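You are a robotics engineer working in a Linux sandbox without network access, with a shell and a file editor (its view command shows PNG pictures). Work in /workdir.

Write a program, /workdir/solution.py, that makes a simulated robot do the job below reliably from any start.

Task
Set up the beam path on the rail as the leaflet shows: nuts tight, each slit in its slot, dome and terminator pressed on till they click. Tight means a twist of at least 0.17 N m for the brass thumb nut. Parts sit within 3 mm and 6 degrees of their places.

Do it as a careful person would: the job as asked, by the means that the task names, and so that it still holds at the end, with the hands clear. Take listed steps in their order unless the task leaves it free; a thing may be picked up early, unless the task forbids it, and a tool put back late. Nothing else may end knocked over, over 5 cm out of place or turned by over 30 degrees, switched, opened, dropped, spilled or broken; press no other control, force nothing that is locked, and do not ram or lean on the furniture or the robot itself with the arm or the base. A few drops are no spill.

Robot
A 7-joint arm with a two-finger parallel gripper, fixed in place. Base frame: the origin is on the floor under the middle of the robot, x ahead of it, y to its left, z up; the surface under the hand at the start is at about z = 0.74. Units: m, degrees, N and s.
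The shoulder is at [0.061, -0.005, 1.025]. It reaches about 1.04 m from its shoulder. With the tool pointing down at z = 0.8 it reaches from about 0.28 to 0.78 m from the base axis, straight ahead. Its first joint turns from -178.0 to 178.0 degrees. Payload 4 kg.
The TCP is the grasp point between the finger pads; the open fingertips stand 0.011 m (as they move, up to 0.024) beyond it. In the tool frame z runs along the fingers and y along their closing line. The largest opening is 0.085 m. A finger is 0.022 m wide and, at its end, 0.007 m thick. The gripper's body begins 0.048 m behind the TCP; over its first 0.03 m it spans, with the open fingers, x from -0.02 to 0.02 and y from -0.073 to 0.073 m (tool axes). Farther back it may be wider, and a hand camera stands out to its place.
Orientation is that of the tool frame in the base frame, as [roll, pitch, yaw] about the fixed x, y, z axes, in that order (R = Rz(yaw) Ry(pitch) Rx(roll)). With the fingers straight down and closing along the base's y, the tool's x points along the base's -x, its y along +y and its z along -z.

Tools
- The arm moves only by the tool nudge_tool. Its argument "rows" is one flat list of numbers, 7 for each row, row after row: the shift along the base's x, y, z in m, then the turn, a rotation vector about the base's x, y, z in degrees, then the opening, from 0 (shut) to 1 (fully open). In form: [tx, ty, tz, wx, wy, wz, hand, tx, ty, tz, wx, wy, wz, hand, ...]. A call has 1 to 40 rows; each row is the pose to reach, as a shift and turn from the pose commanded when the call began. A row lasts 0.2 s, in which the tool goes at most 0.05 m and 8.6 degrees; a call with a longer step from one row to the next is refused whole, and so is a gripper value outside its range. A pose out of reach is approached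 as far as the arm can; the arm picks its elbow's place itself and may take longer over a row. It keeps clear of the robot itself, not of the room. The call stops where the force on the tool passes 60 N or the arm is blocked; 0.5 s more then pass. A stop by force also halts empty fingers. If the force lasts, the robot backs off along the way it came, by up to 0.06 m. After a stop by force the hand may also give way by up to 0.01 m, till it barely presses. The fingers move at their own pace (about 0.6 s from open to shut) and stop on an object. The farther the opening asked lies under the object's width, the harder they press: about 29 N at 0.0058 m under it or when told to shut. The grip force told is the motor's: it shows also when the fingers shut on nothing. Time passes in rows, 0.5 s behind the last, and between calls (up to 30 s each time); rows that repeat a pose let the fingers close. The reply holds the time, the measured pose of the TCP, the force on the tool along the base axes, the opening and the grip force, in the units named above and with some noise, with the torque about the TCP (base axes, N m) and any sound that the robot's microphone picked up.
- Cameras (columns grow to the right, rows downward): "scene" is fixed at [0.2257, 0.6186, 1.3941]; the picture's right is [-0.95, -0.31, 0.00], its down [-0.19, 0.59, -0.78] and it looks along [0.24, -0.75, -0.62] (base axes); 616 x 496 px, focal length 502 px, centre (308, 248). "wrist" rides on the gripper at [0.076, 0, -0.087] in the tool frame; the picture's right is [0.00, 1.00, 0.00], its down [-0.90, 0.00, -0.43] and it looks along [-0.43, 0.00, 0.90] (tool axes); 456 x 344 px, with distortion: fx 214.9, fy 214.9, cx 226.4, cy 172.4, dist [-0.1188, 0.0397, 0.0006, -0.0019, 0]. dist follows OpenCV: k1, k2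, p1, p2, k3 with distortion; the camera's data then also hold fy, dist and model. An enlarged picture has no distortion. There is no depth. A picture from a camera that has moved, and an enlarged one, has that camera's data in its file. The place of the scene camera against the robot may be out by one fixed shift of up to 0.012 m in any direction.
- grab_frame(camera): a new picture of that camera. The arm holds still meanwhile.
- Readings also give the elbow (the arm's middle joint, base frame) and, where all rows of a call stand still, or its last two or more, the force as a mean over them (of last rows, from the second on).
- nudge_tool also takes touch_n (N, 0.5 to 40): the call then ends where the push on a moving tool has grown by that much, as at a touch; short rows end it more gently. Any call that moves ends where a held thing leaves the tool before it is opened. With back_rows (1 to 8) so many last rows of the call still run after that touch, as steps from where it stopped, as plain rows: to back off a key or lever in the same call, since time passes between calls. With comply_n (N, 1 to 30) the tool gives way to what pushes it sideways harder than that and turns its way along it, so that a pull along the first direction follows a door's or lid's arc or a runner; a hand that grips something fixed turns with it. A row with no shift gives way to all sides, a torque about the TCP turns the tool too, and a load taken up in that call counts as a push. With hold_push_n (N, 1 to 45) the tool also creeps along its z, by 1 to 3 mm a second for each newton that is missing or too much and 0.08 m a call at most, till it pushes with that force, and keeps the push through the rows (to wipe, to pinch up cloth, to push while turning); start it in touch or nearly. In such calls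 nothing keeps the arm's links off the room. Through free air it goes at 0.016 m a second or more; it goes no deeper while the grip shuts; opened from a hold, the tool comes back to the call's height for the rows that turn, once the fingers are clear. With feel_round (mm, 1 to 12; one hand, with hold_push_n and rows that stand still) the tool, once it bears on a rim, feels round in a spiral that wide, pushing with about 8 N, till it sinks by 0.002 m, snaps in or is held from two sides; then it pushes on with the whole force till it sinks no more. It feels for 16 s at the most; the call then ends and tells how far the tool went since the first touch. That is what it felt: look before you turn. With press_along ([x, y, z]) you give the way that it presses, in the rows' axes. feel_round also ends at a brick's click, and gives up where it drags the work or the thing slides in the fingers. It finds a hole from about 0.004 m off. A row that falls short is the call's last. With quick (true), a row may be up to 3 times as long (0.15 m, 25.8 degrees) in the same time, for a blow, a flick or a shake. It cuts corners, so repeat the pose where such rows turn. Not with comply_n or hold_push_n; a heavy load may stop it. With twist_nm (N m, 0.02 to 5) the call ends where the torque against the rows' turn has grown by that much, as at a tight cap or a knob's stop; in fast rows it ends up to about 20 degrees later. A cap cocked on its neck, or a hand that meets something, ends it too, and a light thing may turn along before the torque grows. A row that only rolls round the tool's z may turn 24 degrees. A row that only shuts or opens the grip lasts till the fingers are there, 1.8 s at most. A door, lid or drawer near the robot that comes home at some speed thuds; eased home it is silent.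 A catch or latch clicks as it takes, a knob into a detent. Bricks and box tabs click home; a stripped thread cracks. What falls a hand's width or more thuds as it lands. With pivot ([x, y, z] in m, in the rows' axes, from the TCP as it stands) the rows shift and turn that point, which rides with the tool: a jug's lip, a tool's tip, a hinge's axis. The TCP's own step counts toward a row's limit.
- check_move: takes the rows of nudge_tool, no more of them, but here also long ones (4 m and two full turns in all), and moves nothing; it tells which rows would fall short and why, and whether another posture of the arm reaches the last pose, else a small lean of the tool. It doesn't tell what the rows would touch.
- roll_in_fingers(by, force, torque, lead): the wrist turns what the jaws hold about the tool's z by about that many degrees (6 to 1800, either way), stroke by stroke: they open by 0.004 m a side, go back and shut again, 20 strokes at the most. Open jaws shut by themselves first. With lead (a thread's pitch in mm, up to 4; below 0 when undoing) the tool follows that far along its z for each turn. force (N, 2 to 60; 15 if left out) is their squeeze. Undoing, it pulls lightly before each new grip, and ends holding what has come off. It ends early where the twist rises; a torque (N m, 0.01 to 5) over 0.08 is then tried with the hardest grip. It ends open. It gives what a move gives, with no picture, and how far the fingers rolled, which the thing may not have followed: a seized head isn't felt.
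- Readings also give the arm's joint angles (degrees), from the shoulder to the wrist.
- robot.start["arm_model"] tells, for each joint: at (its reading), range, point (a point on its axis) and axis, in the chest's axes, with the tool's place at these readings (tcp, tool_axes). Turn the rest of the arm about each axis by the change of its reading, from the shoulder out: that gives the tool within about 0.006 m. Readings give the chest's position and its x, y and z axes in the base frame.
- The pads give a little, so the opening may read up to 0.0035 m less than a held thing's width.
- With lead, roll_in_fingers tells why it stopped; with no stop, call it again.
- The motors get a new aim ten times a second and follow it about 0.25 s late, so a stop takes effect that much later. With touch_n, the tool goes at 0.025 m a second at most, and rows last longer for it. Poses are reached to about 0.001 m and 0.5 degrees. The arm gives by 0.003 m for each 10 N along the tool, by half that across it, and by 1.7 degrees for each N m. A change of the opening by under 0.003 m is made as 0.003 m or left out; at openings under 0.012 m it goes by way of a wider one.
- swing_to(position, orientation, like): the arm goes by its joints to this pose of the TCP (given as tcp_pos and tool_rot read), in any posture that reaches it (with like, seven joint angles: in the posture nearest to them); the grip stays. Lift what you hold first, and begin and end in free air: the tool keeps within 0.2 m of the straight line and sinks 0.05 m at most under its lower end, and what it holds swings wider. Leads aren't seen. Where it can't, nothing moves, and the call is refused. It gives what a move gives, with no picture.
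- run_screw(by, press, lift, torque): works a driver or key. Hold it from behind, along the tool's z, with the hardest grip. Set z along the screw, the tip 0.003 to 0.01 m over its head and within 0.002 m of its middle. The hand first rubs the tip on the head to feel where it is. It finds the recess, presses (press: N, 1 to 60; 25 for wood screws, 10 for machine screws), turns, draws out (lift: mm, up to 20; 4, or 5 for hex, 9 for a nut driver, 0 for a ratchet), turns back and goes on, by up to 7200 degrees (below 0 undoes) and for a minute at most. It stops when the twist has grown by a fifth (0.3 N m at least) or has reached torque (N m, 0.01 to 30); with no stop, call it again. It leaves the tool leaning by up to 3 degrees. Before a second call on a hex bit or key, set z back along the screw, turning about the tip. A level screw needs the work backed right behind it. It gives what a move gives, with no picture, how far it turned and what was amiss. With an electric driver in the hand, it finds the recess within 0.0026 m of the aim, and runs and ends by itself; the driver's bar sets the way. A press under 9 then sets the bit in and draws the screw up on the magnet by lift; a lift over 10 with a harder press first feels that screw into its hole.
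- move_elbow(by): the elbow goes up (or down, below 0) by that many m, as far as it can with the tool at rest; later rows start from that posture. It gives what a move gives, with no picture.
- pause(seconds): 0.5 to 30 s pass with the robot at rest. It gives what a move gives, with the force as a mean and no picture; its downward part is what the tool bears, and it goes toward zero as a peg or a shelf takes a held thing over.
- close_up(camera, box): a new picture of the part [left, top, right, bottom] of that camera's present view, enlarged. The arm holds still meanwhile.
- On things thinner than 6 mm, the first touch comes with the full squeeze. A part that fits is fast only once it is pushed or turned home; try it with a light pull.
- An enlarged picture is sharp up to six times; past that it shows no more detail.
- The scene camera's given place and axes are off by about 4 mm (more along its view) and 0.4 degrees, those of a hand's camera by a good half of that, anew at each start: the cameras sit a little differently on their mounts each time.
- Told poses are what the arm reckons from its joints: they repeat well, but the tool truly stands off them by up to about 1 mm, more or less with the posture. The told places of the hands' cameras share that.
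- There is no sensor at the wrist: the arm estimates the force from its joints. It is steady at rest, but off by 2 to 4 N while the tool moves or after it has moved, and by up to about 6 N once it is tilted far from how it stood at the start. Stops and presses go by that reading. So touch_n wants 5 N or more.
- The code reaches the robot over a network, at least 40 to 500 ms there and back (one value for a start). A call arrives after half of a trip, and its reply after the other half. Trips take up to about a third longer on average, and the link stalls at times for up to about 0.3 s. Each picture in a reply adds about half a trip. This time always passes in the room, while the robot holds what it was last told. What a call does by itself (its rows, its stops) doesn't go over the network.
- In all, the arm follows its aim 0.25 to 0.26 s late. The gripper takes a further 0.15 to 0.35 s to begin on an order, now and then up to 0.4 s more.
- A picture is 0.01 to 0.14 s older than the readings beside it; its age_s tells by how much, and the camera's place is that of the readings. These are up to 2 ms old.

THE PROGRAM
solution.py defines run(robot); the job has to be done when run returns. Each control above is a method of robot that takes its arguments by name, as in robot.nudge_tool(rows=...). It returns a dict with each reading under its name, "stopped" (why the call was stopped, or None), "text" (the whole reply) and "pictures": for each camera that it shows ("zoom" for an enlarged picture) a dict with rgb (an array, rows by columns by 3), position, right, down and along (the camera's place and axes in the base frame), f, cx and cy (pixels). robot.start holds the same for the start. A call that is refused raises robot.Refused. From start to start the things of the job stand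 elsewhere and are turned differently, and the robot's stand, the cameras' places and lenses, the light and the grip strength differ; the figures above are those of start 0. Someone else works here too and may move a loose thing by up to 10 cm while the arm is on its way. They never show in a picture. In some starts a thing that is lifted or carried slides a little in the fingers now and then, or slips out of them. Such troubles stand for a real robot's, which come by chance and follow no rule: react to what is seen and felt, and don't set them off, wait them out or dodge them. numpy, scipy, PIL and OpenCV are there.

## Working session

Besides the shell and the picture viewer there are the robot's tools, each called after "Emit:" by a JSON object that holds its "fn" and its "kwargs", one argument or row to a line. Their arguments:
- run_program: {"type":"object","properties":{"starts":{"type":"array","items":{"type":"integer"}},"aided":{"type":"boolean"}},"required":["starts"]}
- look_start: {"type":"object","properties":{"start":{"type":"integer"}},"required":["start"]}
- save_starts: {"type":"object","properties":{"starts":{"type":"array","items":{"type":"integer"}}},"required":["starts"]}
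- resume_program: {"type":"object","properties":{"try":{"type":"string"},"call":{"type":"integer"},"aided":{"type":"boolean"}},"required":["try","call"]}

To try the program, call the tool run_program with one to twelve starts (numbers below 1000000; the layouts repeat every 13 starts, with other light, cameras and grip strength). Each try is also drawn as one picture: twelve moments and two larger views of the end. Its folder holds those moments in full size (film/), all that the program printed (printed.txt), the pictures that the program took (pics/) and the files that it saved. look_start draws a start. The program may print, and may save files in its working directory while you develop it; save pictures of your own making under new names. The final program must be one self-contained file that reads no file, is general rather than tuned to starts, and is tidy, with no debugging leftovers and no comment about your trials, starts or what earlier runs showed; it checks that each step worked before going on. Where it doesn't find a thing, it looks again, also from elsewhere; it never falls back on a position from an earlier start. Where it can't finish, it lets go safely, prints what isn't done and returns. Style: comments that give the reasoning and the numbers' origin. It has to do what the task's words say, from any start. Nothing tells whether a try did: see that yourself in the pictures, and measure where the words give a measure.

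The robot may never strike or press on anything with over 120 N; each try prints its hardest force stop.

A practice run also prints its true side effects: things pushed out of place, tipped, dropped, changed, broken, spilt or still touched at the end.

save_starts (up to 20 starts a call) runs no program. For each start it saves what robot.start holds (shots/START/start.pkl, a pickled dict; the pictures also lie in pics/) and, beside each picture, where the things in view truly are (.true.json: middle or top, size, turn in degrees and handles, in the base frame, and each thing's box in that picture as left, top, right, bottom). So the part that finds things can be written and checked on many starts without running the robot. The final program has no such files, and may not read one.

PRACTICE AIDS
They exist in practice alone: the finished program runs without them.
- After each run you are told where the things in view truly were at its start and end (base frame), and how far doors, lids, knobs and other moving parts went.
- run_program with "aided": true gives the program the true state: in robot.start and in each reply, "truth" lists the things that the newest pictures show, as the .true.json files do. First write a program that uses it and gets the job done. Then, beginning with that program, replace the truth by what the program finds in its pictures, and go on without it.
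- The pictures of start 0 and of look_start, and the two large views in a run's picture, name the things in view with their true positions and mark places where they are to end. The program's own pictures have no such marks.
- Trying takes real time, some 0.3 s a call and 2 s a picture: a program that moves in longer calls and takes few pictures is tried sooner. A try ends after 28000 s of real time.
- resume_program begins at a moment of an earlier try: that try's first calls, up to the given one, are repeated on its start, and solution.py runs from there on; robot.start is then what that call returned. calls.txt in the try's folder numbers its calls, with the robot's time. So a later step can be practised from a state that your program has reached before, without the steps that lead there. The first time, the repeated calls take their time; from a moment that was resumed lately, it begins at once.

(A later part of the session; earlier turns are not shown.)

```bash
cd /workdir; cat dev/src/d_find.py
```

```text
# ------------------------------------------------------------------ finding the small parts

# The colour that gives each kind of part away, and how much each colour counts in a fit.
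MARK = {"nut": "brass", "powder": "pink", "dome": "amber", "terminator": "dark"}
COLOUR_WEIGHT = {"grey": 0.15, "bore": 1.0}


def level_picture(view, image, xs, ys, z):
    """An image of the view, redrawn as a map of the level z (rows along y, columns along x)."""
    T = view.T
    K = np.array([[view.f, 0, view.c[0]], [0, view.f, view.c[1]], [0, 0, 1]])
    grid = np.c_[[xs[1] - xs[0], 0, 0], [0, ys[1] - ys[0], 0], np.array([xs[0], ys[0], z]) - T[:3, 3]]
    H = K @ T[:3, :3].T @ grid
    level = cv2.warpPerspective(image, H, (len(xs), len(ys)), flags=cv2.INTER_LINEAR | cv2.WARP_INVERSE_MAP)
    level[H[2, 0] * np.arange(len(xs)) + H[2, 1] * np.arange(len(ys))[:, None] + H[2, 2] < 0.02] = 0
    return level


def by_station(views):
    groups = {}
    for view in views:
        groups.setdefault(id(view.shift), []).append(view)
    return list(groups.values())


class Votes:
    """A grid of points over the table, each with how well the stations agree on its colour."""

    def __init__(self, views, low, high, step=2.5 * MM):
        self.stations, self.step = by_station(views), step
        self.xs, self.ys = (np.arange(low[i], high[i], step) for i in (0, 1))
        self.zs = np.arange(low[2], high[2], 2 * step)
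        self.points = np.stack(np.meshgrid(self.zs, self.ys, self.xs, indexing="ij")[::-1], -1)
        self.seen_by = self._sum("clear")

    def _sum(self, colour):
        return np.array([sum(np.max([level_picture(v, v.colour(colour), self.xs, self.ys, z) for v in group], 0)
                             for group in self.stations) for z in self.zs])

    def peaks(self, colour, known, most):
        """The best separate spots of a colour that lie in none of the known things."""
        # Squaring favours what all stations agree on over the streak that one leaves along its rays.
        votes = (self._sum(colour) / np.maximum(self.seen_by, 2)) ** 2
        for thing in known:
            near = (votes > 0.02) & (np.linalg.norm(self.points - thing.centre, axis=-1) < thing.shape.radius + 0.004)
            votes[near] *= thing.distance(self.points[near]) > 1.5 * MM
        blobs = ndimage.gaussian_filter(votes, (0.8, 1.6, 1.6), mode="constant")
        if colour in ("dark", "white"):     # the floor and the leaflet have these too, but in sheets
            blobs -= 1.2 * ndimage.gaussian_filter(votes, (0.8, 6, 6), mode="nearest")
        found = []
        while len(found) < most and blobs.max() > 0.04:
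            spot = self.points.reshape(-1, 3)[blobs.argmax()]
            blobs[np.linalg.norm(self.points - spot, axis=-1) < 0.017] = 0
            for _ in range(3):
                near = np.linalg.norm(self.points - spot, axis=-1) < 0.014
                spot = np.average(self.points[near], 0, votes[near] + 1e-9)
            found.append(spot)
        return found


def directions(count):
    """Evenly spread unit vectors, from straight up to straight down."""
    z = np.linspace(1, -1, count)
    a = np.arange(count) * np.pi * (3 - 5 ** 0.5)
    return np.c_[np.sqrt(1 - z * z) * np.cos(a), np.sqrt(1 - z * z) * np.sin(a), z]


@functools.cache
def attitudes(round_about_z):
    """All the ways that a part may lie, some 15 degrees apart; slits are alike after half a turn."""
    rolls = [turn(UP, a) for a in ([0] if round_about_z else range(0, 180, 15))]
    return np.array([rotation_between(UP, d) @ roll for d in directions(180) for roll in rolls])


def closest_views(views, point, radius):
    """From each station the picture that shows the most round a point; the sharper one if several do."""
    best = []
    for group in by_station(views):
        def merit(view):
            room = np.minimum(view.project(point), view.size - view.project(point)).min() * view.pixel_size(point)
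            return min(room, radius) - view.pixel_size(point)
        view = max(group, key=merit)
        if view.inside(view.project(point)):
            best.append(view)
    return best


def colour_match(shape, R, p, views, others=()):
    """How well the surface's colours show in the pictures, for many poses (R, p) at once."""
    got, asked = np.zeros(len(R)), np.full(len(R), 1e-6)
    for colour in set(shape.skin_colours):
        index = np.flatnonzero(shape.skin_colours == colour)
        stride = 1 + len(index) // 50
        index = index[::stride]
        points = np.einsum("kij,nj->kni", R, shape.skin[index]) + p[:, None]
        normals = np.einsum("kij,nj->kni", R, shape.skin_normals[index])
        for view in views:
            pixels = view.project(points)
            weight = np.maximum(normals @ unit(view.eye - p[0]), 0) * stride * COLOUR_WEIGHT.get(colour, 1.0)
            weight *= sample(view.colour("clear"), pixels) * view.inside(pixels, 0)
            if others:
                weight *= ~hidden_by(others, points.reshape(-1, 3), view.eye, 0.5 * MM).reshape(weight.shape)
            got += np.sum(weight * sample(view.colour(colour), pixels), 1)
            asked += weight.sum(1)
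    return got / asked


def sunk(shape, R, p, solid_things):
    """How deep (m) each pose lies in the table or in other things."""
    probes = shape.skin[::1 + len(shape.skin) // 60]
    points = np.einsum("kij,nj->kni", R, probes) + p[:, None]
    depth = TABLE - points[..., 2].min(1)
    for thing in solid_things:
        if thing.distance(p[:1])[0] < 3 * shape.radius:
            inside = thing.shape.depth_in(thing.local(points.reshape(-1, 3)))
            depth = np.maximum(depth, inside.reshape(len(R), -1).max(1))
    return np.maximum(depth, 0)


def likeness(thing, views, others):
    """0 to 1: how well edges and colours together bear a pose out."""
    others = [o for o in others if o is not thing and o.distance(thing.centre[None])[0] < 0.08]
    R, p = thing.T[None, :3, :3], thing.T[None, :3, 3]
    support, length = edge_support(thing, views, others, 0.45 * MM)
    colours = colour_match(thing.shape, R, p, views, others)[0]
    return float(support * colours * length / (length + 30) * np.exp(-(sunk(thing.shape, R, p, others)[0] / 0.004) ** 2))


def mark_of(kind):
    """The middle of a part's telling colour."""
    return SHAPES[kind].skin[SHAPES[kind].skin_colours == MARK.get(kind, kind)].mean(0)


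def best_pose(kind, spot, views, others):
    """The part whose telling colour lies at a spot, in its likeliest pose."""
    shape, mark, views = SHAPES[kind], mark_of(kind), closest_views(views, spot, 0.03)
    others = [o for o in others if o.distance(spot[None])[0] < 0.08]
    rng = np.random.default_rng(0)

    def merit(R, at):
        p = at - R @ mark
        return colour_match(shape, R, p, views) - sunk(shape, R, p, others) / 0.025

    def distinct(R, scores, most, degrees):
        kept = []
        for k in np.argsort(-scores):
            same = R[kept, :, 2] @ R[k, :, 2] > math.cos(math.radians(degrees))
            if not shape.round:
                same &= np.abs(R[kept, :, 0] @ R[k, :, 0]) > math.cos(math.radians(degrees))
            if not same.any():
                kept.append(k)
                if len(kept) == most:
                    break
        return kept

    # Colours sort the attitudes, a random walk improves the best ones, and the edges decide.
    R = attitudes(shape.round)
    R = R[distinct(R, merit(R, np.tile(spot, (len(R), 1))), 24, 25)]
    at, rows = np.tile(spot, (len(R), 1)), np.arange(len(R))
    for size in (1, 0.8, 0.6, 0.4, 0.3):
        steps = rng.normal(size=(len(R), 24, 6)) * size
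        steps[:, 0] = 0
        tried_R = Rotation.from_rotvec(0.12 * steps[..., 3:].reshape(-1, 3)).as_matrix() @ np.repeat(R, 24, 0)
        tried_at = (at[:, None] + 1.8 * MM * steps[..., :3]).reshape(-1, 3)
        scores = merit(tried_R, tried_at)
        best = scores.reshape(-1, 24).argmax(1) + 24 * rows
        R, at, scores = tried_R[best], tried_at[best], scores[best]
    results = []
    for k in distinct(R, scores, 8, 25):
        thing = Thing(kind, shape, pose(at[k] - R[k] @ mark, R[k]))
        fit([Tether(thing, 3, 12)], views, (2.0, 1.2, 0.7), others, most=150)
        results.append((likeness(thing, views, others), thing))
    _, thing = max(results, key=lambda result: result[0])
    fit([Tether(thing, 2, 8)], views, (1.0, 0.6, 0.4), others)
    thing.likeness = likeness(thing, views, others)
    return thing


# ------------------------------------------------------------------ finding what stands upright

class Maps:
    """The pictures redrawn as maps of levels over the table, in which templates are slid about."""

    WAYS = 8                                # directions that edges are sorted into

    def __init__(self, views, low, high, step):
        self.stations, self.step = by_station(views), step
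        self.xs, self.ys = (np.arange(low[i], high[i], step) for i in (0, 1))
        self.smooth, self.maps = {}, {}

    def _drawn(self, group, image_of, z):
        """One station's pictures on one level, and where they show anything."""
        drawn, shown = 0, np.zeros((len(self.ys), len(self.xs)), np.float32)
        for view in sorted(group, key=lambda v: v.f):
            clear = level_picture(view, view.colour("clear"), self.xs, self.ys, z) > 0.99
            level = level_picture(view, image_of(view), self.xs, self.ys, z)
            drawn, shown = np.where(clear.reshape(clear.shape + (1,) * (level.ndim - 2)), level, drawn), np.maximum(shown, clear)
        return drawn, cv2.erode(shown, np.ones((3, 3)))

    def _smooth(self, view):
        if view not in self.smooth:
            sigma = max(0.35 * self.step * view.f / (view.eye[2] - TABLE), 0.3)
            self.smooth[view] = cv2.GaussianBlur(view.rgb.astype(np.float32), (0, 0), sigma)
        return self.smooth[view]

    def _edges(self, level):
        gx, gy = (cv2.Sobel(level, cv2.CV_32F, *d, scale=0.125) for d in ((1, 0), (0, 1)))
        even, mixed = np.mean(gy * gy - gx * gx, -1), -2 * np.mean(gx * gy, -1)
        ways = np.arange(self.WAYS) * 2 * np.pi / self.WAYS
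        both = np.hypot(even, mixed) + 1e-6
        return np.float32([saturate(np.sqrt(both) / 1.5) * np.maximum((even * np.cos(a) + mixed * np.sin(a)) / both, 0) ** 2
                           for a in ways])

    def get(self, what, level):
        """The map of a colour or of "edges" at a level (counted in steps); 0.2 where nothing is seen."""
        if (what, level) not in self.maps:
            total, count = 0.2 * 0.1, 0.1
            for group in self.stations:
                image_of = self._smooth if what == "edges" else lambda view: view.colour(what)
                drawn, shown = self._drawn(group, image_of, TABLE + level * self.step)
                total, count = total + shown * (self._edges(drawn) if what == "edges" else drawn), count + shown
            self.maps[what, level] = np.float32(total / count)
        return self.maps[what, level]

    def search(self, shape, z, most):
        """The best poses of a shape standing at height z, by its level edges and its top's colours."""
        eye = shape.centre + [0, 0, 5.0]
        edges, _ = shape.visible_edges(eye)
        edges = edges[np.abs(shape.tangents[edges, 2]) < 0.9]
        rng = np.random.default_rng(0)
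        edges = rng.choice(edges, min(110, len(edges)), False, shape.length[edges] / shape.length[edges].sum())
        top = np.flatnonzero((shape.skin_normals[:, 2] > 0.4) & ~shape.hides(shape.skin, eye))
        top = rng.choice(top, min(50, len(top)), False)
        points = np.vstack([shape.points[edges], shape.skin[top]])
        levels = np.round((points[:, 2] + z - TABLE) / self.step).astype(int)
        pad = int(np.abs(points).max() * 1.5 / self.step) + 2
        kinds = ["edges"] * len(edges) + list(shape.skin_colours[top])
        maps = {key: np.pad(m, [(0, 0)] * (m.ndim - 2) + [(pad, pad)] * 2, constant_values=0.2)
                for key in set(zip(kinds, levels)) for m in [self.get(*key)]}
        rows, columns = len(self.ys), len(self.xs)
        best, best_yaw = np.zeros((rows, columns), np.float32), np.zeros((rows, columns))
        for yaw in np.linspace(0, 360, int(np.clip(4.5 * shape.radius / self.step, 60, 150)), endpoint=False):
            offsets = np.round(points @ turn(UP, yaw).T / self.step).astype(int) + pad
            ways = np.round((heading(shape.tangents[edges]) + yaw) / 180 * self.WAYS).astype(int) % self.WAYS
            sums = np.zeros((2, rows, columns), np.float32)
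            for k, (i, j, _) in enumerate(offsets):
                layer = maps[kinds[k], levels[k]]
                sums[int(k >= len(edges))] += (layer[ways[k]] if k < len(edges) else layer)[j:j + rows, i:i + columns]
            score = sums[0] / len(edges) * (sums[1] / len(top) + 0.1)
            best_yaw[score > best] = yaw
            best = np.maximum(best, score)
        peaks = np.argwhere(best == cv2.dilate(best, np.ones((7, 7))))
        peaks = sorted(peaks, key=lambda peak: -best[tuple(peak)])[:most]
        return [flat_pose(self.xs[i], self.ys[j], z, best_yaw[j, i]) for j, i in peaks]


def find_upright(kind, maps, views, heights, others, tilt=0.01, rest=np.eye(4), model=None):
    """A thing at its likeliest place, standing (or lying as rest says) at one of these heights."""
    model = model or SHAPES[kind]
    shape, results = Shape.joined([(model, rest)]), []
    for z in heights:
        for T in maps.search(shape, z, 3):
            for flip in (0, 180):           # outlines are often alike after half a turn
                thing = Thing(kind, model, T @ pose(shape.centre) @ flat_pose(0, 0, 0, flip) @ pose(-shape.centre) @ rest)
                near = closest_views(views, thing.centre, shape.radius) or views
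                fit([Tether(thing, (10, 10, tilt), (tilt, tilt, 5))], near, np.array([1.5, 1, 0.6, 0.4]) * maps.step / MM, others, most=250)
                thing.likeness = likeness(thing, near, others)
                results.append(thing)
    return max(results, key=lambda thing: thing.likeness)


def find_large(kind, maps, views, others):
    """A carrier or the screen: standing on the bench, a tray or the rail, or else fallen over."""
    best = None
    for rest in [np.eye(4)] + [rest for rest, _ in rests(kind) if rest[2, 2] < 0.99]:
        thing = find_upright(kind, maps, views, TABLE + np.array([8, 0, RAIL_HEIGHT]) * MM, others, 3, rest)
        near = closest_views(views, thing.centre, thing.shape.radius) or views
        fit([Tether(thing, 2, 3)], near, (1.2, 0.8, 0.6, 0.45), others)
        thing.likeness = likeness(thing, near, others)
        best = thing if best is None or thing.likeness > best.likeness else best
        if best.likeness > (0.3 if kind == "screen" else 0.43):
            break
    return best


@functools.cache
def rests(kind):
    """The ways that a part can rest on the level z = 0, with the angle that would tip it: the most upright first."""
    shape, found = SHAPES[kind], {}
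    weights = [ConvexHull(corners).volume for _, corners in shape.solids]
    middle = np.average([(corners.min(0) + corners.max(0)) / 2 for _, corners in shape.solids], 0, weights)
    for plane in np.unique(ConvexHull(shape.corners).equations.round(5), axis=0):
        R = rotation_between(plane[:3], -UP)
        corners = (shape.corners - middle) @ R.T
        height = -corners[:, 2].min()
        face = corners[corners[:, 2] < 0.05 * MM - height, :2]
        margin = -ConvexHull(face, qhull_options="QJ").equations[:, 2].max() if len(face) > 2 else 0
        way = tuple(np.round([plane[2]] if shape.round else [plane[2], *np.abs(plane[:2])] if kind in WINDOWS else plane[:3], 1))
        if margin > 0.04 * height and way not in found:
            found[way] = pose(height * UP - R @ middle, R), np.degrees(np.arctan2(margin, height))
    return sorted(found.values(), key=lambda rest: -rest[0][2, 2])
```

```bash
cd /workdir; cat dev/src/e_arm.py
```

```text
# ------------------------------------------------------------------ the arm

# Lengths from robot.start["arm_model"]; the joints' ranges are j4 <= 145, |j6| <= 117, |j7| <= 175.
SHOULDER, UPPER_ARM, FOREARM, WRIST_TO_TCP = np.array([0.06, 0.0, 1.025]), 0.4208, 0.3143, 0.3095
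DOWN = np.diag([-1.0, 1.0, -1.0])
WIDE_OPEN = 85.0


class Trouble(Exception):
    """A step went wrong in a way that a fresh look and another try may mend."""


class Stuck(Exception):
    """The job can't be carried on."""


class Slipped(Trouble):
    def __init__(self, load):
        super().__init__(f"the {load.name} part slipped out of the fingers")
        self.load = load


def posture(tool):
    """Joint angles for tool poses with the elbow straight over the line from shoulder to wrist, and that line."""
    x, z = tool[..., :3, 0], tool[..., :3, 2]
    wrist = tool[..., :3, 3] - WRIST_TO_TCP * z - SHOULDER
    span = np.linalg.norm(wrist, axis=-1)

    def corner(a, b, opposite):
        return np.arccos(np.clip((a * a + b * b - opposite * opposite) / (2 * a * b), -1, 1))

    def dot(a, b):
        return np.sum(a * b, -1)

    j2 = np.arccos(wrist[..., 2] / span) - corner(UPPER_ARM, span, FOREARM)
    j4 = np.pi - corner(UPPER_ARM, FOREARM, span)
    out = unit(wrist * [1, 1, 0])
    side = np.cross(UP, out)
    forearm = out * np.sin(j2 + j4)[..., None] + UP * np.cos(j2 + j4)[..., None]
    under = dot(z, np.cross(side, forearm))
    bend = np.where(under < 0, -1.0, 1.0)
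    x_at_zero = np.cross(z, unit(np.cross(forearm, z))) * bend[..., None]
    joints = [np.arctan2(out[..., 1], out[..., 0]), j2, 0 * j2, j4, np.arctan2(-bend * dot(z, side), bend * under),
              bend * np.arccos(np.clip(dot(forearm, z), -1, 1)), np.arctan2(dot(np.cross(x, x_at_zero), z), dot(x, x_at_zero))]
    return np.degrees(np.stack(joints, -1)), wrist


def wrist_roll(joints):
    """The last joint's angle; where the wrist is nearly straight, joint 5 turns about the same axis."""
    return wrapped(joints[..., 6] + joints[..., 4] * np.clip((40 - np.abs(joints[..., 5])) / 20, 0, 1))


def strain(tool, most_roll=150):
    """A cost for tool poses: 0 where the arm is at ease, rising near its limits, infinite past them."""
    joints, wrist = posture(tool)
    span, out, bend = np.linalg.norm(wrist, axis=-1), np.hypot(wrist[..., 0], wrist[..., 1]), joints[..., 5]
    cost = np.clip((28 - bend) / 20, 0, 1.25) ** 2         # with the wrist straight, small moves swing the whole arm
    for value, easy, limit in ((span, 0.69, 0.727), (span, 0.31, 0.262), (out, 0.23, 0.16), (np.abs(bend), 100, 114),
                               (np.abs(wrist_roll(joints)), 90, most_roll)):
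        excess = np.maximum((value - easy) / (limit - easy), 0)
        cost = cost + np.where(excess > 1, np.inf, 2 * excess ** 2)
    return cost


def leaning(lean, yaw):
    """The tool's axes: pointing down, turned by yaw (degrees), then leaned by a rotation vector (radians)."""
    return Rotation.from_rotvec(lean).as_matrix() @ turn(UP, yaw) @ DOWN


def leg(start, goal, step, degrees, long_way=False, eased=True):
    """Tool poses along a straight line, at most a step (m) and some degrees apart. Lean and yaw change
    evenly, so that the hand never tips farther than at the ends; long_way takes the yaw the other way round."""
    leans = [rotation_between(-UP, T[:3, 2]) for T in (start, goal)]
    yaws = [heading((lean.T @ T[:3, :3] @ DOWN)[:, 0]) for lean, T in zip(leans, (start, goal))]
    leans = Rotation.from_matrix(leans).as_rotvec()
    spin = wrapped(yaws[1] - yaws[0])
    spin -= math.copysign(360, spin) * long_way
    way, tip = goal[:3, 3] - start[:3, 3], leans[1] - leans[0]
    count = max(np.linalg.norm(way) / step, (abs(spin) + np.degrees(np.linalg.norm(tip))) / degrees)
    s = np.linspace(0, 1, math.ceil(count * (1.5 if eased else 1) + 1e-6) + 1)[1:]
    return [pose(start[:3, 3] + k * way, leaning(leans[0] + k * tip, yaws[0] + k * spin))
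            for k in (s * s * (3 - 2 * s) if eased else s)]


class Arm:
    """The robot's controls, in terms of tool poses and openings in mm."""

    def __init__(self, robot):
        self.robot, self.asked = robot, WIDE_OPEN
        self.held, self.grip = None, 0.0            # the thing in the fingers, posed in the tool frame, and its width
        self.heard = ""                             # the sounds since this was last cleared
        self.headroom = 0.085                       # things may have been moved unseen, and the tallest is 78 mm
        self._read(robot.start)
        self.aim = self.tool                        # the pose last asked for, from which rows count

    def _read(self, reply):
        self.tool = pose(reply["tcp_pos"], Rotation.from_euler("xyz", reply["tool_rot"], degrees=True).as_matrix())
        self.opening, self.joints = reply["grip_width"] / MM, np.array(reply["joint angles"])
        self.elbow, self.force, self.stopped = np.array(reply["elbow"]), np.array(reply["force"]), reply.get("stopped")
        self.heard += str(reply.get("heard", ""))
        self.text = reply.get("text", "")  # dev

    def call(self, name, **arguments):
        try:
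            reply = getattr(self.robot, name)(**arguments)
        except self.robot.Refused as refusal:
            raise Trouble(f"{name} was refused: {refusal}") from None
        if "tcp_pos" in reply:
            self._read(reply)
        if self.held and self.opening < self.grip - 4:
            load, self.held, self.aim = self.load, None, self.tool
            raise Slipped(load)
        return reply

    @property
    def hand(self):
        return hand_at(self.tool, self.opening)

    @property
    def load(self):
        """What the fingers hold, posed in the base frame."""
        return self.held.at(self.tool @ self.held.T)

    def follow(self, poses, openings=None, **options):
        """A row for each pose. Tells whether a stop ended the move early."""
        steps = list(zip(poses, openings or itertools.repeat(self.asked)))
        while steps:
            rows, start = [], self.aim
            while steps and len(rows) < 40 and not (rows and np.linalg.norm(rows[-1][3:6]) > 155):
                end, self.asked = steps.pop(0)
                rows.append(np.r_[(end - start)[:3, 3], Rotation.from_matrix(end[:3, :3] @ start[:3, :3].T).as_rotvec(degrees=True),
                                  self.asked / WIDE_OPEN])
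            self.call("nudge_tool", rows=np.round(rows, 5).ravel().tolist(), **options)
            if self.stopped or "hold_push_n" in options:
                self.aim = self.tool
                return bool(self.stopped)
            # Each move misses its aim anew by some 0.35 mm, so only a large or a lasting miss is worth heeding,
            # and only while no load bends the arm.
            share = 0 if np.abs(self.force).max() > 7 else 0.2 if apart(end, self.tool)[0] < 2 * MM else 1
            self.aim = end @ from_twist(share * to_twist(inverse(end) @ self.tool))
        return False

    def move(self, *legs):
        """Go through free air along lists of poses, with a halt at each corner that the lag would cut."""
        poses = [T for poses in legs for T in poses + poses[-1:]]
        if self.follow(poses[:-1]):
            self.headroom = min(self.headroom + 0.04, 0.2)
            raise Trouble(f"the arm was stopped on its way: {self.stopped}")
        distance, degrees = apart(self.tool, poses[-1])
        if distance > 0.008 or degrees > 3:
            raise Trouble("the arm fell short of its aim")

    def line(self, goal, step=0.025):
        self.move(leg(self.aim, goal, step, 6))

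    def withdraw(self, way):
        """Leave a contact. Under load the arm stands off its aim, so this move makes no claim to arrive."""
        self.follow(leg(self.aim, shifted(self.aim, way), 0.015, 6))

    def feel(self, goal, newtons=8, step=1.5 * MM):
        """Creep towards a pose; tells whether a touch came first. The stop acts 0.25 s late and the arm
        gives 0.3 to 0.6 mm a newton, so rows of 1.5 mm add up to 6 N to the touch."""
        return self.follow(leg(self.aim, goal, step, 2, eased=False), touch_n=newtons)

    def feel_round(self):
        """From a touch on a rim, spiral till the held part finds its hole."""
        self.follow([self.aim] * 3, hold_push_n=10, feel_round=4, press_along=[0, 0, -1])

    def fingers(self, opening):
        self.asked = float(np.clip(opening, 0, WIDE_OPEN))
        self.follow([self.aim])

    def swing(self, goal):
        self.call("swing_to", position=goal[:3, 3].tolist(), like=posture(goal)[0].tolist(),
                  orientation=Rotation.from_matrix(goal[:3, :3]).as_euler("xyz", degrees=True).tolist())
        self.aim = self.tool
        if self.stopped:
            raise Trouble(f"the arm was stopped in a swing: {self.stopped}")

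    def raise_elbow(self):
        """Rows let the elbow wander aside, while strain() reckons with it on top."""
        sag = SHOULDER[2] + UPPER_ARM * math.cos(math.radians(posture(self.tool)[0][1])) - self.elbow[2]
        if sag > 0.015:
            self.call("move_elbow", by=sag + 0.02)
            log("  elbow", sag, self.joints)  # dev

    def travel(self, goal, room, opening=None):
        """Go up, across and down to a pose, no higher than it takes to clear the room's things."""
        opening = self.asked if opening is None else opening
        legs = route(self.aim, goal, max(self.opening, 0 if self.held else opening), self.held, room, self.headroom)
        if legs is None:
            raise Trouble("no free way leads to the next pose")
        legs = [leg(start, end, 0.03 if self.held else 0.04, 7.5, long_way) for start, end, long_way in legs]
        if opening != self.asked and len(legs[0]) > 1:      # the fingers change only once they are clear
            self.move(legs.pop(0))
        self.asked = opening
        self.move(*legs)
        self.raise_elbow()


def route(start, goal, opening, held, room, headroom, margin=0.015):
    """Legs (start, end, long_way) of a free way between two tool poses, or None."""

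    def gap(tool):
        least = room.gap(hand_at(tool, opening), margin)
        return room.gap(held.at(tool @ held.T), least) if held else least

    def lowest(tool):
        bodies = [hand_at(tool, opening)] + ([held.at(tool @ held.T)] if held else [])
        return min(apply(body.T, body.shape.corners)[:, 2].min() for body in bodies)

    def free(a, b, long_way, least, floor=TABLE):
        poses = leg(a, b, 0.02, 10, long_way, eased=False)
        rolls = wrist_roll(posture(np.array([a] + poses))[0])
        return (np.isfinite(strain(np.array(poses), 168)).all() and np.abs(np.diff(rolls)).max() < 150
                and all(lowest(T) >= floor and gap(T) >= least for T in poses))

    def lifted(tool, z):
        """The pose at height z, or as near to that as the arm reaches."""
        for height in np.arange(z, tool[2, 3], -0.01):
            if np.isfinite(strain(shifted(tool, (height - tool[2, 3]) * UP), 168)):
                return shifted(tool, (height - tool[2, 3]) * UP)
        return tool

    floor = TABLE + headroom * (np.linalg.norm((goal - start)[:2, 3]) > 0.06)
    near_start, near_goal = gap(start) - 1.5 * MM, gap(goal) - 1.5 * MM
    for by_middle in (False, True):
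        for z in np.arange(min(start[2, 3], goal[2, 3]), 1.25, 0.02):
            stops = [lifted(start, z), lifted(goal, z)]
            if by_middle:                   # round the base, or in from the edge of the reach
                middle = (start + goal)[:3, 3] / 2
                stops.insert(1, pose(unit(middle * [1, 1, 0]) * 0.5 + z * UP, leaning((0, 0, 0), heading(middle) + 180)))
            across = [next(((a, b, way) for way in (False, True) if free(a, b, way, margin, floor)), None)
                      for a, b in zip(stops, stops[1:])] if min(map(gap, stops)) >= margin else [None]
            if None not in across and free(start, stops[0], False, near_start) and free(stops[-1], goal, False, near_goal):
                return [(start, stops[0], False)] + across + [(stops[-1], goal, False)]
    return None


class Room:
    """The table and the things on it, for clearance checks."""

    def __init__(self, things):
        self.things = list(things)
        self.points = [apply(thing.T, thing.shape.probes) for thing in self.things]
        self.centres = np.array([thing.centre for thing in self.things]).reshape(-1, 3)
        self.radii = np.array([thing.shape.radius for thing in self.things])

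    def gap(self, body, most):
        """The least distance (m) between a body and the room, if that is under most."""
        probes = apply(body.T, body.shape.probes)
        low, high = probes.min(0), probes.max(0)
        most = min(most, low[2] - TABLE)
        away = np.linalg.norm(self.centres - np.clip(self.centres, low, high), axis=1) - self.radii
        near = np.flatnonzero(away < max(most, 0))
        if len(near):
            most = body.shape.gap(body.local(np.vstack([self.points[k] for k in near])), most)
        for k in near[self.radii[near] > 0.04]:     # a corner can get between the samples of a wide face
            most = self.things[k].shape.gap(self.things[k].local(probes), most)
        return most
```

```bash
cd /workdir; cat dev/src/f_world.py
```

```text
# ------------------------------------------------------------------ the wrist camera

class Eyes:
    """Takes pictures with the wrist camera, and finds places to take them from."""

    def __init__(self, arm):
        self.arm, self.mount = arm, Mount(2.3 * MM, 0.25)
        self.lens = arm.robot.start["pictures"]["wrist"]
        self.in_tool = inverse(arm.tool) @ camera_pose(self.lens)
        self.size = np.array(self.lens["rgb"].shape[1::-1])
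        self.station, self.shift = arm.tool, np.zeros(3)

    def _view(self, picture):
        if max(apart(self.station, self.arm.tool)) > 0.5 or apart(self.station, self.arm.tool)[0] > 0.002:
            self.station, self.shift = self.arm.tool, np.zeros(3)
        return View(picture, self.mount, [self.arm.hand], self.shift)

    def wide(self):
        return self._view(self.arm.call("grab_frame", camera="wrist")["pictures"]["wrist"])

    def close(self, point, width, across=0.0, down=0.0):
        """An enlarged picture that is some metres wide at a point, shifted by across and down (m) from it."""
        q = apply(inverse(self.arm.tool @ self.in_tool @ self.mount.error), point) + [across, down, 0]
        xy = q[:2] / max(q[2], 0.05)
        middle = xy / (1 + 0.11 * min(xy @ xy, 1)) * self.lens["f"] + [self.lens["cx"], self.lens["cy"]]    # barrel lens
        half = self.size / 2 * np.clip(width / np.linalg.norm(q) * self.lens["f"] / self.size[0], 1 / 6, 0.95)
        middle = np.clip(middle, half, self.size - half)
        box = np.r_[middle - half, middle + half].round(1).tolist()
        return self._view(self.arm.call("close_up", camera="wrist", box=box)["pictures"]["zoom"])

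    def stations(self, point, distance, count, room, blinds):
        """Tool poses from which the camera sees a point steeply, clear of the fingers, and from different sides."""
        aim = self.in_tool[:3, :3] @ unit(np.array([0, -0.2, 1]))
        leans = [np.zeros(3)] + [turn(UP, a) @ [np.radians(t), 0, 0] for t in (14, 28) for a in range(0, 360, 45)]
        R = np.array([leaning(lean, yaw) for lean in leans for yaw in range(0, 360, 20)])
        tools = np.array([pose(point - r @ (self.in_tool[:3, 3] + distance * aim), r) for r in R])
        rays = R @ aim
        cost = strain(tools) + ((angle_between(rays, -UP) - 28) / 8) ** 2 + (angle_between(R[:, :, 2], -UP) / 30) ** 2
        chosen, crowding = [], angle_between(R[:, :, 0], self.arm.tool[:3, 0]) / 120
        while len(chosen) < count and np.isfinite(cost.min()):
            k = np.argmin(cost + crowding)
            cost[k] = np.inf
            if (room.gap(hand_at(tools[k], WIDE_OPEN), 0.03) >= 0.03
                    and not hidden_by(blinds, point[None] + 0.015 * UP, apply(tools[k], self.in_tool[:3, 3]))[0]):
                crowding = crowding * bool(chosen) + (np.maximum(48 - angle_between(rays, rays[k]), 0) / 10) ** 2
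                chosen.append(tools[k])
        return sorted(chosen, key=lambda tool: abs(wrist_roll(posture(tool)[0]) - self.arm.joints[6]))


def table_colour(views):
    """The colour of the commonest pale, even surface at the bench's height within the arm's reach."""
    ground = np.array([turn(UP, a) @ [r, 0, TABLE] for r in np.arange(0.35, 0.8, 0.02) for a in range(0, 360, 2)])
    colours = []
    for view in views:
        pixels = view.project(ground)
        pixels = pixels[view.inside(pixels, 30) & ~hidden_by(view.hand, ground, view.eye)]
        change = np.hypot(*(np.abs(sample(g, pixels)).mean(1) for g in view.gradient))
        colours.append(sample(cv2.blur(view.rgb, (3, 3)), pixels)[change < 2.5])
    colours = np.vstack(colours).astype(float)
    colour = np.median(colours[colours.sum(1) > np.percentile(colours.sum(1), 60)], 0)
    for _ in range(3):
        colour = np.median(colours[np.abs(colours / colour - 1).max(1) < 0.12], 0)
    return colour


# ------------------------------------------------------------------ what lies where

# In the order in which they are looked for: what is found first can't be mistaken for what follows.
LARGE = {"teal": 1, "silver": 1, "detector": 1, "stage": 1, "screen": 1}
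SMALL = {"red": 1, "blue": 1, "green": 1, "purple": 1, "orange": 2, "powder": 1, "dome": 1, "yellow": 1, "nut": 4,
         "terminator": 1, "white": 1}
# Likeness: a right pose scores over 0.43 from close by; a right part in a wrong pose, 0.2 to 0.4.
SURE, POSSIBLE = 0.43, 0.22


class Bench:
    """What is known of the things on the bench, and the ways to look at them."""

    def __init__(self, arm):
        self.arm, self.eyes = arm, Eyes(arm)
        self.rail = self.tray = self.mat = self.bare_table = None
        self.furniture, self.loose, self.mounted, self.last_seen = [], [], [], {}
        self.failed_grasps, self.phantoms = [], []      # tool poses; parts that were seen but not felt

    def things(self, *but):
        return [t for t in [self.rail, self.tray, self.mat] + self.mounted + self.loose if t not in but]

    def room(self, *but):
        return Room(self.things(*but) + self.furniture)

    def missing(self, kind):
        held = [self.arm.held] if self.arm.held else []
        return {**LARGE, **SMALL}[kind] - sum(t.name == kind for t in self.loose + self.mounted + held)

    def forget(self, thing):
        self.last_seen[thing.name] = thing.centre
        for group in (self.loose, self.mounted):
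            if thing in group:
                group.remove(thing)

    def overview(self):
        """Sweep the camera high over the bench, ever farther round, till the large things are found."""
        arm, views = self.arm, []
        arm.line(shifted(arm.tool, max(1.15 - arm.tool[2, 3], 0) * UP))
        side = 1 if arm.tool[1, 3] > 0 else -1
        for azimuths in ((60, 30, 0, -30, -60), (-90, -120), (90, 120)):
            for azimuth in np.multiply(azimuths, side):
                # Leaning out by 36 degrees, the picture runs from the robot's foot to the leaflet's top.
                arm.swing(flat_pose(*SHOULDER[:2], 0, azimuth) @ pose((0.44, 0, 1.22), leaning((0, -np.radians(36), 0), 180)))
                views.append(self.eyes.wide())
            self.eyes.mount.table_colour = table_colour(views)
            maps, found = Maps(views, (-0.6, -1.05), (1.1, 1.05), 6 * MM), []
            for kind in ("rail", "tray", "mat", "leaflet"):
                found.append(find_upright(kind, maps, views, [TABLE + RAIL_HEIGHT * MM * (kind == "rail")], found))
            log("overview", [(t.name, round(t.likeness, 2), t.T[:2, 3], round(heading(t.T[:3, 0]))) for t in found])  # dev
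            if min(t.likeness for t in found) > POSSIBLE:
                self.rail, self.tray, self.mat, leaflet = found
                self.furniture = [Thing("easel", SHAPES["easel"], leaflet.T)]
                self.furniture += [Thing(kind, SHAPES[kind], self.tray.T) for kind in ("cart", "basket")]
                bare = ndimage.distance_transform_edt(ndimage.median_filter(maps.get("table", 0), 3) > 0.55) * maps.step
                self.bare_table = np.stack(np.broadcast_arrays(maps.xs, maps.ys[:, None], TABLE, bare), -1)[::3, ::3].reshape(-1, 4)
                return views
        raise Trouble("the rail, the two trays and the leaflet were not all found")

    def survey(self):
        """Find everything, and how the camera truly sits on the hand."""
        views = self.overview()
        places = sorted([(self.tray.centre, 0.22), (self.mat.centre, 0.17)], key=lambda p: np.linalg.norm(p[0] - self.arm.tool[:3, 3]))
        scans = [self.scan(*place) for place in places]
        views += scans[0] + scans[1]
        # Known to lie flat on the bench, these three fix the camera's height as well.
        for reaches in ((5, 4, 3, 2), (1.4, 1, 0.7, 0.5)):
            fit([Tether(t, (8, 8, 0.05), (0.03, 0.03, 2)) for t in self.things()], views, reaches, mounts=[self.eyes.mount])
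        log("mount", mm(self.eyes.mount.error[:3, 3]), np.degrees(to_twist(self.eyes.mount.error)[3:]))  # dev
        for (centre, half), scan in sorted(zip(places, scans), key=lambda pair: pair[0][1]):
            self.take_stock(scan, centre, half + 0.05, SMALL if half > 0.2 else LARGE)
        for thing in list(self.loose):
            if thing in self.loose and thing.likeness < SURE and thing.name in SMALL:
                self.inspect(thing)

    def scan(self, centre, half, points=()):
        """Enlarged pictures of a square of the bench, or only of some points in it, from three sides."""
        def tiles(size):                    # 35 mm of overlap: every part shows whole, or nearly, in one
            count = math.ceil((2 * half - 0.035) / (size - 0.035))
            return (np.arange(count) - (count - 1) / 2) * min(size - 0.035, 2 * half / count)

        width, views, room = min(0.24, 3 * half), [], self.room()
        for tool in self.eyes.stations(centre, 0.36 if half > 0.08 else 0.26, 3, room, self.furniture + [self.rail]):
            try:
                self.arm.travel(tool, room, WIDE_OPEN)
            except Trouble:
                log("no way to a station")  # dev
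                continue
            views += ([self.eyes.close(point, 0.2) for point in points]
                      or [self.eyes.close(centre, width, across, down) for across in tiles(width) for down in tiles(0.754 * width)])
        if len(by_station(views)) < 2:
            raise Trouble("a place on the bench can't be seen from two sides")
        return views

    def confirm(self, thing, views, give=(1.5, 1.5, 0.4)):
        """Refit a thing that should still rest where it was, and tell whether it does."""
        trial, others = thing.at(thing.T), self.things(thing)
        fit([Tether(trial, give if len(views) == 1 else 1.5, (1.5, 1.5, 3))], views, (2.2, 1.4, 0.9, 0.6, 0.45), others)
        score = likeness(trial, views, others)
        log("confirm", thing.name, "was", thing.likeness, "now", score, "moved", mm(trial.centre - thing.centre), apart(trial.T, thing.T)[1])  # dev
        snap("confirm %s %.2f" % (thing.name, score), views[0], [trial], others)  # dev
        if score > 0.7 * min(thing.likeness, SURE):
            thing.T = trial.T
            return True
        return False

    def take_stock(self, views, centre, half, kinds):
        """Check the parts known to lie in a scanned square, and look in it for the missing ones."""
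        def shown(thing):
            return [v for v in closest_views(views, thing.centre, thing.shape.radius) if v.shows(thing.centre, 0.01)]

        for thing in list(self.loose):
            if len(shown(thing)) >= 2 and not self.confirm(thing, shown(thing)):
                self.forget(thing)
        low, high = np.r_[centre[:2] - half, TABLE + 0.003], np.r_[centre[:2] + half, TABLE + 0.11]
        maps, votes, new = Maps(views, low, high, 2.5 * MM), Votes(views, low, high), []
        for kind in (kind for kind in kinds if self.missing(kind)):
            if kind in LARGE:
                found = [find_large(kind, maps, views, self.things())]
            else:
                spare = 4 if kind in ("white", "terminator") else 1     # their colours are common ones
                found = [best_pose(kind, spot, views, self.things())
                         for spot in votes.peaks(MARK.get(kind, kind), self.things(), self.missing(kind) + spare)]
            log("  candidates", kind, [round(t.likeness, 2) for t in found])  # dev
            for thing in sorted(found, key=lambda t: -t.likeness):
                rivals = self.loose + (self.phantoms if thing.likeness < SURE else [])
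                if self.missing(kind) and thing.likeness > POSSIBLE and all(
                        np.linalg.norm(thing.centre - t.centre) > 0.011 for t in rivals if t.name == kind):
                    self.loose.append(thing)
                    new.append(thing)
        for thing in new:                   # with the neighbours known, what they hide no longer counts against a pose
            thing.likeness = likeness(thing, closest_views(views, thing.centre, 0.03), self.things())
            if thing.name in SMALL and thing.likeness < SURE + 0.07:
                again = best_pose(thing.name, apply(thing.T, mark_of(thing.name)), views, self.things(thing))
                if again.likeness > thing.likeness:
                    thing.T, thing.likeness = again.T, again.likeness
            corners = apply(thing.T, thing.shape.corners)
            if sum(any(v.inside(v.project(corners), 0).mean() > 0.7 for v in group) for group in by_station(views)) < 2:
                thing.likeness = min(thing.likeness, SURE - 0.05)       # a part cut off by the frames may fit by chance
            log("found", thing.name, thing.likeness, thing.centre, "tilt", round(angle_between(thing.T[:3, 2], UP)))  # dev
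            snap("found %s %.2f" % (thing.name, thing.likeness), (closest_views(views, thing.centre, 0.03) or views)[0], [thing], self.things())  # dev

    def inspect(self, thing, anew=True):
        """Look at a part from close by, and work out its pose anew: at once, or if it is not as thought."""
        centre = thing.centre
        views = self.scan(centre, thing.shape.radius + 0.012)
        if anew:
            self.forget(thing)
        self.take_stock(views, centre, thing.shape.radius + 0.03, [thing.name])

    def hunt(self, kind):
        """Look for a missing part: round where it was last seen, then ever farther off, then there once more."""
        start = self.last_seen.get(kind, self.mat.centre if kind in LARGE else self.tray.centre)
        spots = self.bare_table[(self.bare_table[:, 3] > 0.02) & (np.hypot(*self.bare_table[:, :2].T) < 0.85), :3]
        spots, places = np.vstack([start, self.rail.centre, self.tray.centre, self.mat.centre, spots]), []
        while len(spots):
            places.append((spots[np.linalg.norm(spots - start, axis=1).argmin()], 0.15))
            spots = spots[np.linalg.norm((spots - places[-1][0])[:, :2], axis=1) > 0.18]
        places.insert(3, (start, 0.07))
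        for centre, half in places + places[:1]:
            log("hunt", kind, centre)  # dev
            centre = np.r_[centre[:2], TABLE + 0.03]
            try:
                self.take_stock(self.scan(centre, half), centre, half + 0.04, {**LARGE, **SMALL})
            except Trouble:
                continue
            if any(t.name == kind for t in self.loose):
                return
        raise Stuck(f"the {kind} part is nowhere to be seen")

    def free_spots(self, near):
        """Bare places on the bench, well within reach and far from other things: the best first."""
        spots = self.bare_table[(self.bare_table[:, 3] > 0.045) & (np.abs(np.hypot(*self.bare_table[:, :2].T) - 0.53) < 0.17), :3]
        clear = np.min([t.distance(spots + 0.01 * UP) for t in self.room().things], 0)
        cost = np.maximum(0.1 - clear, 0) / 0.01 + np.linalg.norm(spots - near, axis=1) / 0.1 + np.abs(np.hypot(*spots[:, :2].T) - 0.53) / 0.05
        while len(spots):
            spot = spots[cost.argmin()]
            yield spot
            far = np.linalg.norm(spots - spot, axis=1) > 0.1
            spots, cost = spots[far], cost[far]

    def assembly(self):
        """The rail and all that is mounted on it, as one thing."""
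        return Thing("rail", Shape.joined([(t.shape, inverse(self.rail.T) @ t.T) for t in [self.rail] + self.mounted]), self.rail.T)

    def refit_rail(self, views, others=()):
        """Fit the assembly, and tell whether it was about where it should be."""
        whole, others = self.assembly(), self.things(self.rail, *self.mounted) + list(others)
        fit([Tether(whole, (1.5, 1.5, 0.3), (0.15, 0.15, 0.5))], views, (2.5, 1.5, 0.9, 0.6, 0.45), others, most=900)
        support, _ = edge_support(whole, views, others, 0.5 * MM)
        log("rail support", support, "moved", mm(whole.centre - apply(self.rail.T, whole.shape.centre)), apart(whole.T, self.rail.T)[1])  # dev
        if support > 0.33:                  # a right fit has 0.5 to 0.95
            self.move_rail(whole.T)
        return support > 0.33

    def find_rail(self):
        """Find the rail again after it was shifted."""
        centre, whole = self.rail.centre, self.assembly()
        views = self.scan(centre, 0.24)
        maps = Maps(views, centre[:2] - 0.2, centre[:2] + 0.2, 4 * MM)
        found = find_upright("rail", maps, views, [self.rail.T[2, 3]], self.loose, model=whole.shape)
        log("find rail", found.likeness, mm(found.centre - whole.centre))  # dev
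        if found.likeness > POSSIBLE:
            self.move_rail(found.T)
        self.refit_rail(views)

    def move_rail(self, T):
        change = T @ inverse(self.rail.T)
        for thing in [self.rail] + self.mounted:
            thing.T = change @ thing.T
```

```bash
cd /workdir; cat dev/src/g_plan.py
```

```text
# ------------------------------------------------------------------ planning grasps

def pinches(kind):
    """Where the pads can hold a part: the axis they close along (0 is x, 1 is y), the width, and the
    flat faces there as (from, to) along the other level axis and (from, to) in height, all in mm."""
    if kind in WINDOWS:
        plate, cap = (8, 8) if kind == "orange" else (2, 4.5)
        return [(1, 30, [(1 - cap, cap - 1, 33, 45), (0.5 - plate, plate - 0.5, 1, 32)]),
                (0, 2 * cap, [(-14, 14, 1 if kind == "orange" else 33, 45)])]
    return {"silver": [(1, 44, [(-14, 14, 20, 48)])], "teal": [(1, 44, [(-14, 14, 20, 48)])],
            "stage": [(0, 47.4, [(-2, 2, 19.5, 29)])], "detector": [(1, 46, [(-14, 14, 30, 59)])],
            "screen": [(0, 10, [(-4, 4, 26, 49)])], "nut": [(1, 24.8, [(-1, 1, 5.5, 15)])],
            "powder": [(1, 35, [(-1.5, 1.5, 0.5, 13.5)])], "dome": [(1, 24.8, [(-1, 1, 0.5, 15.5)])],
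            "terminator": [(1, 15.2, [(-1, 1, 7.5, 24)])]}[kind]


@functools.cache
def symmetries(kind):
    count = 24 if SHAPES[kind].round else 2 if kind in WINDOWS else 1
    return np.array([flat_pose(0, 0, 0, 360 * k / count) for k in range(count)])


@functools.cache
def grasps(kind):
    """Tool poses in a part's frame that hold it, with their widths (mm) and a cost for a poor hold."""
    tools, widths, costs = [], [], []
    for axis, width, faces in pinches(kind):
        closing, level = np.eye(3)[axis], np.eye(3)[1 - axis]
        face = np.array([u * level + z * UP for u0, u1, z0, z1 in faces
                         for u in np.linspace(u0, u1, round(u1 - u0) + 1) for z in np.linspace(z0, z1, round(z1 - z0) + 1)])
        for lean, depth, aside in itertools.product(range(-165, 181, 15), (4.5, 6, 7.5, 9, 11, 14, 18), (0, -4, 4, -8, 8)):
            z = turn(closing, lean) @ -UP
            x, tip = np.cross(closing, z), (face @ z).min() + depth
            middle = (face[face @ z <= tip] @ x).mean() + aside if lean else aside
            held = face[(face @ z <= tip) & (np.abs(face @ x - middle) <= 10.5)]
            # What keeps the part from swinging between the pads is how far the held patch spreads.
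            spread = np.sqrt(held.var(0).sum()) if len(held) > 4 else 0
            if spread > 1.5 and tip < (face @ z).max() + 9:
                position = ((tip - fingertip(width)) * z + middle * x) * MM
                for side in (1, -1) if len(symmetries(kind)) == 1 else (1,):
                    tools.append(pose(position, np.c_[side * x, side * closing, z]))
                    widths.append(width)
                    # The camera sees little of a part that is pinched across a thin side.
                    costs.append(6 / spread + 4 / depth + (aside / 8) ** 2 * 0.5 + min(abs(lean) / 45, 2) * 0.5 + (width < 12))
    return np.array(tools), np.array(widths), np.array(costs)


def awkwardness(tools, widths):
    """A cost for tool poses (grasps by copies) from the arm's strain and the hand's lean; infinite into the table."""
    lean = angle_between(tools[..., :3, 2], -UP)
    cost = np.where(lean < 66, (lean / 40) ** 2, np.inf)
    for width in np.unique(widths):
        rows, columns = np.nonzero(np.isfinite(cost) & (widths == width)[:, None])
        some = tools[rows, columns]
        lowest = (some[:, 2, :3] @ hand_shape(round(width)).corners.T).min(1, initial=np.inf) + some[:, 2, 3]
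        cost[rows, columns] += np.where(lowest > TABLE + 0.6 * MM, strain(some), np.inf)
    return cost


class Surroundings:
    """Clearance costs: fingers may all but graze what is heavy, and keep farther from what is loose."""

    def __init__(self, bench, part, least=1.0):
        self.firm = Room(t for t in bench.room(part).things if t not in bench.loose)
        self.loose, self.part = Room(t for t in bench.loose if t is not part), Room([part])
        self.least, self.failed = least, bench.failed_grasps

    def cost(self, hands):
        firm, loose = 2.0, 4.0
        for hand in hands:
            firm = min(firm, self.firm.gap(hand, firm * MM) / MM)
            loose = min(loose, self.loose.gap(hand, loose * MM) / MM) if firm > 0.6 else loose
            if firm <= 0.6 or loose < self.least:
                return np.inf
        return 0.3 * (2 - firm) ** 2 + 0.15 * (4 - loose) ** 2

    def taking(self, tool, width):
        """The cost of coming in along the fingers to a grasp, and the opening to do it with."""
        shut = self.cost([hand_at(tool, width)])
        for spare, cost in ((12, 0), (6, 0.7)) if np.isfinite(shut) else ():
            cost += self.cost(hand_at(backed(tool, back), width + spare) for back in (0, 0.012, 0.03, 0.055))
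            if np.isfinite(cost) and self.part.gap(hand_at(tool, width + spare), MM) >= MM:
                again = sum(np.linalg.norm((T - tool)[:3, 3]) < 0.012 and abs(T[:3, 1] @ tool[:3, 1]) > 0.9 for T in self.failed)
                return max(cost, shut) + 2 * again, width + spare
        return np.inf, None

    def putting(self, tool, width, shorts):
        """The cost of coming down to a pose and leaving it open, with the opening and how far short (m) to stop."""
        for short, (spare, cost) in itertools.product(shorts, ((10, 0), (6, 0.3))):
            cost += self.cost(hand_at(shifted(tool, (short + rise) * MM * UP), width + wider)
                              for rise, wider in ((0, 0), (0, spare), (15, spare), (40, spare)))
            if np.isfinite(cost):
                return cost + 0.2 * short, (width + spare, short * MM)
        return np.inf, None


Taking = collections.namedtuple("Taking", "cost grasp width opening")       # grasp: the tool in the part's frame
Putting = collections.namedtuple("Putting", "goal opening short")


def cheapest(check, poses, rough, limit=np.inf):
    """(cost, index, details) of the best pose under a limit. The rough costs are lower bounds, so the
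    slow check is only needed till no pose that is left can do better."""
    found = None
    for k in np.argsort(rough):
        if rough[k] >= limit:
            break
        cost, details = check(poses[k])
        if rough[k] + cost < limit:
            limit, found = rough[k] + cost, (rough[k] + cost, k, details)
    return found


def plan_putting(held, width, goals, around, shorts, goal_costs=0.0):
    """The cheapest of the goals for a part as it is held, or None. The part may be let go some mm
    short of its goal (shorts) where it then slides home by itself."""
    tools = goals @ inverse(held.T)
    put = cheapest(lambda tool: around.putting(tool, width, shorts), tools, awkwardness(tools[None], np.array([width]))[0] + goal_costs)
    return put and Putting(goals[put[1]], *put[2])


def plan_taking(thing, goals, around, shorts, goal_costs=0.0, straight=False):
    """The cheapest grasp that is free both where the part lies and at one of the goals, or None."""
    tools, widths, costs = grasps(thing.name)
    if straight:
        kept = (tools[:, 2, 2] < -0.999) & (np.abs(tools[:, :2, 3]).max(1) < 0.1 * MM)
        tools, widths, costs = tools[kept], widths[kept], costs[kept]
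    copies = symmetries(thing.name)
    picks, places = (thing.T @ copies)[None] @ tools[:, None], goals[None] @ tools[:, None]
    pick_costs, place_costs = awkwardness(picks, widths), awkwardness(places, widths) + goal_costs
    best, limit, bounds = None, np.inf, costs + pick_costs.min(1) + place_costs.min(1)
    for g in np.argsort(bounds):
        if bounds[g] >= limit:
            break
        put = cheapest(lambda tool: around.putting(tool, widths[g], shorts), places[g], place_costs[g], limit - costs[g] - pick_costs[g].min())
        take = put and cheapest(lambda tool: around.taking(tool, widths[g]), picks[g], pick_costs[g], limit - costs[g] - put[0])
        if take:
            best = Taking(costs[g] + put[0] + take[0], copies[take[1]] @ tools[g], widths[g], take[2])
            limit = best.cost - 0.15        # a gain smaller than this isn't worth the search
    return best


def level_roll(thing):
    """Turn a round part's frame about its axis till its y lies level, as the pads best close that way."""
    z = thing.T[:3, 2]
    if thing.shape.round and abs(z[2]) < 0.99:
        y = unit(np.cross(UP, z))
        thing.T = pose(thing.T[:3, 3], np.c_[np.cross(y, z), y, z])


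def lying_on(thing, others):
    """The loose things that a straight lift of this one would carry along or throw over."""
    def overlap(other, rise):
        return other.shape.depth_in(other.local(apply(thing.T, thing.shape.probes) + rise * MM * UP)).max()

    return [o for o in others if o is not thing and np.linalg.norm(o.centre - thing.centre) < o.shape.radius + thing.shape.radius
            and o.centre[2] > thing.centre[2] and max(overlap(o, rise) for rise in (3, 6, 10, 15, 20)) > max(overlap(o, 0), 0) + 1.8 * MM]


def parking_poses(thing, spot, seat_pose):
    """Ways to set a part down on a bare spot, in groups by its rest, the best group first. With each pose
    goes the cost of taking the part on from there to its seat."""
    tools, widths, costs = grasps(thing.name)
    copies = symmetries(thing.name)
    onward = costs + awkwardness((seat_pose @ copies)[None] @ tools[:, None], widths).min(1)
    usable = np.isfinite(onward) & ((tools[:, 2, 2] < -0.999) | (thing.name != "nut"))
    # A thin slit stands on a 4 mm edge, so it is rather laid down than stood up.
    for rest, _ in sorted(rests(thing.name), key=lambda r: angle_between(r[0][:3, 2], UP) + 100 * (r[1] < 5 and not thing.shape.round)):
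        parked = [thing.at(flat_pose(*spot, yaw) @ rest) for yaw in range(0, 360, 360 if thing.shape.round and rest[2, 2] > 0.99 else 30)]
        for part in parked:
            level_roll(part)
        goals = np.array([part.T @ copies for part in parked])
        after = [(onward[usable, None] + awkwardness(poses[None] @ tools[usable, None], widths[usable])).min(initial=30) for poses in goals]
        yield goals.reshape(-1, 4, 4), np.repeat(after, len(copies))
```

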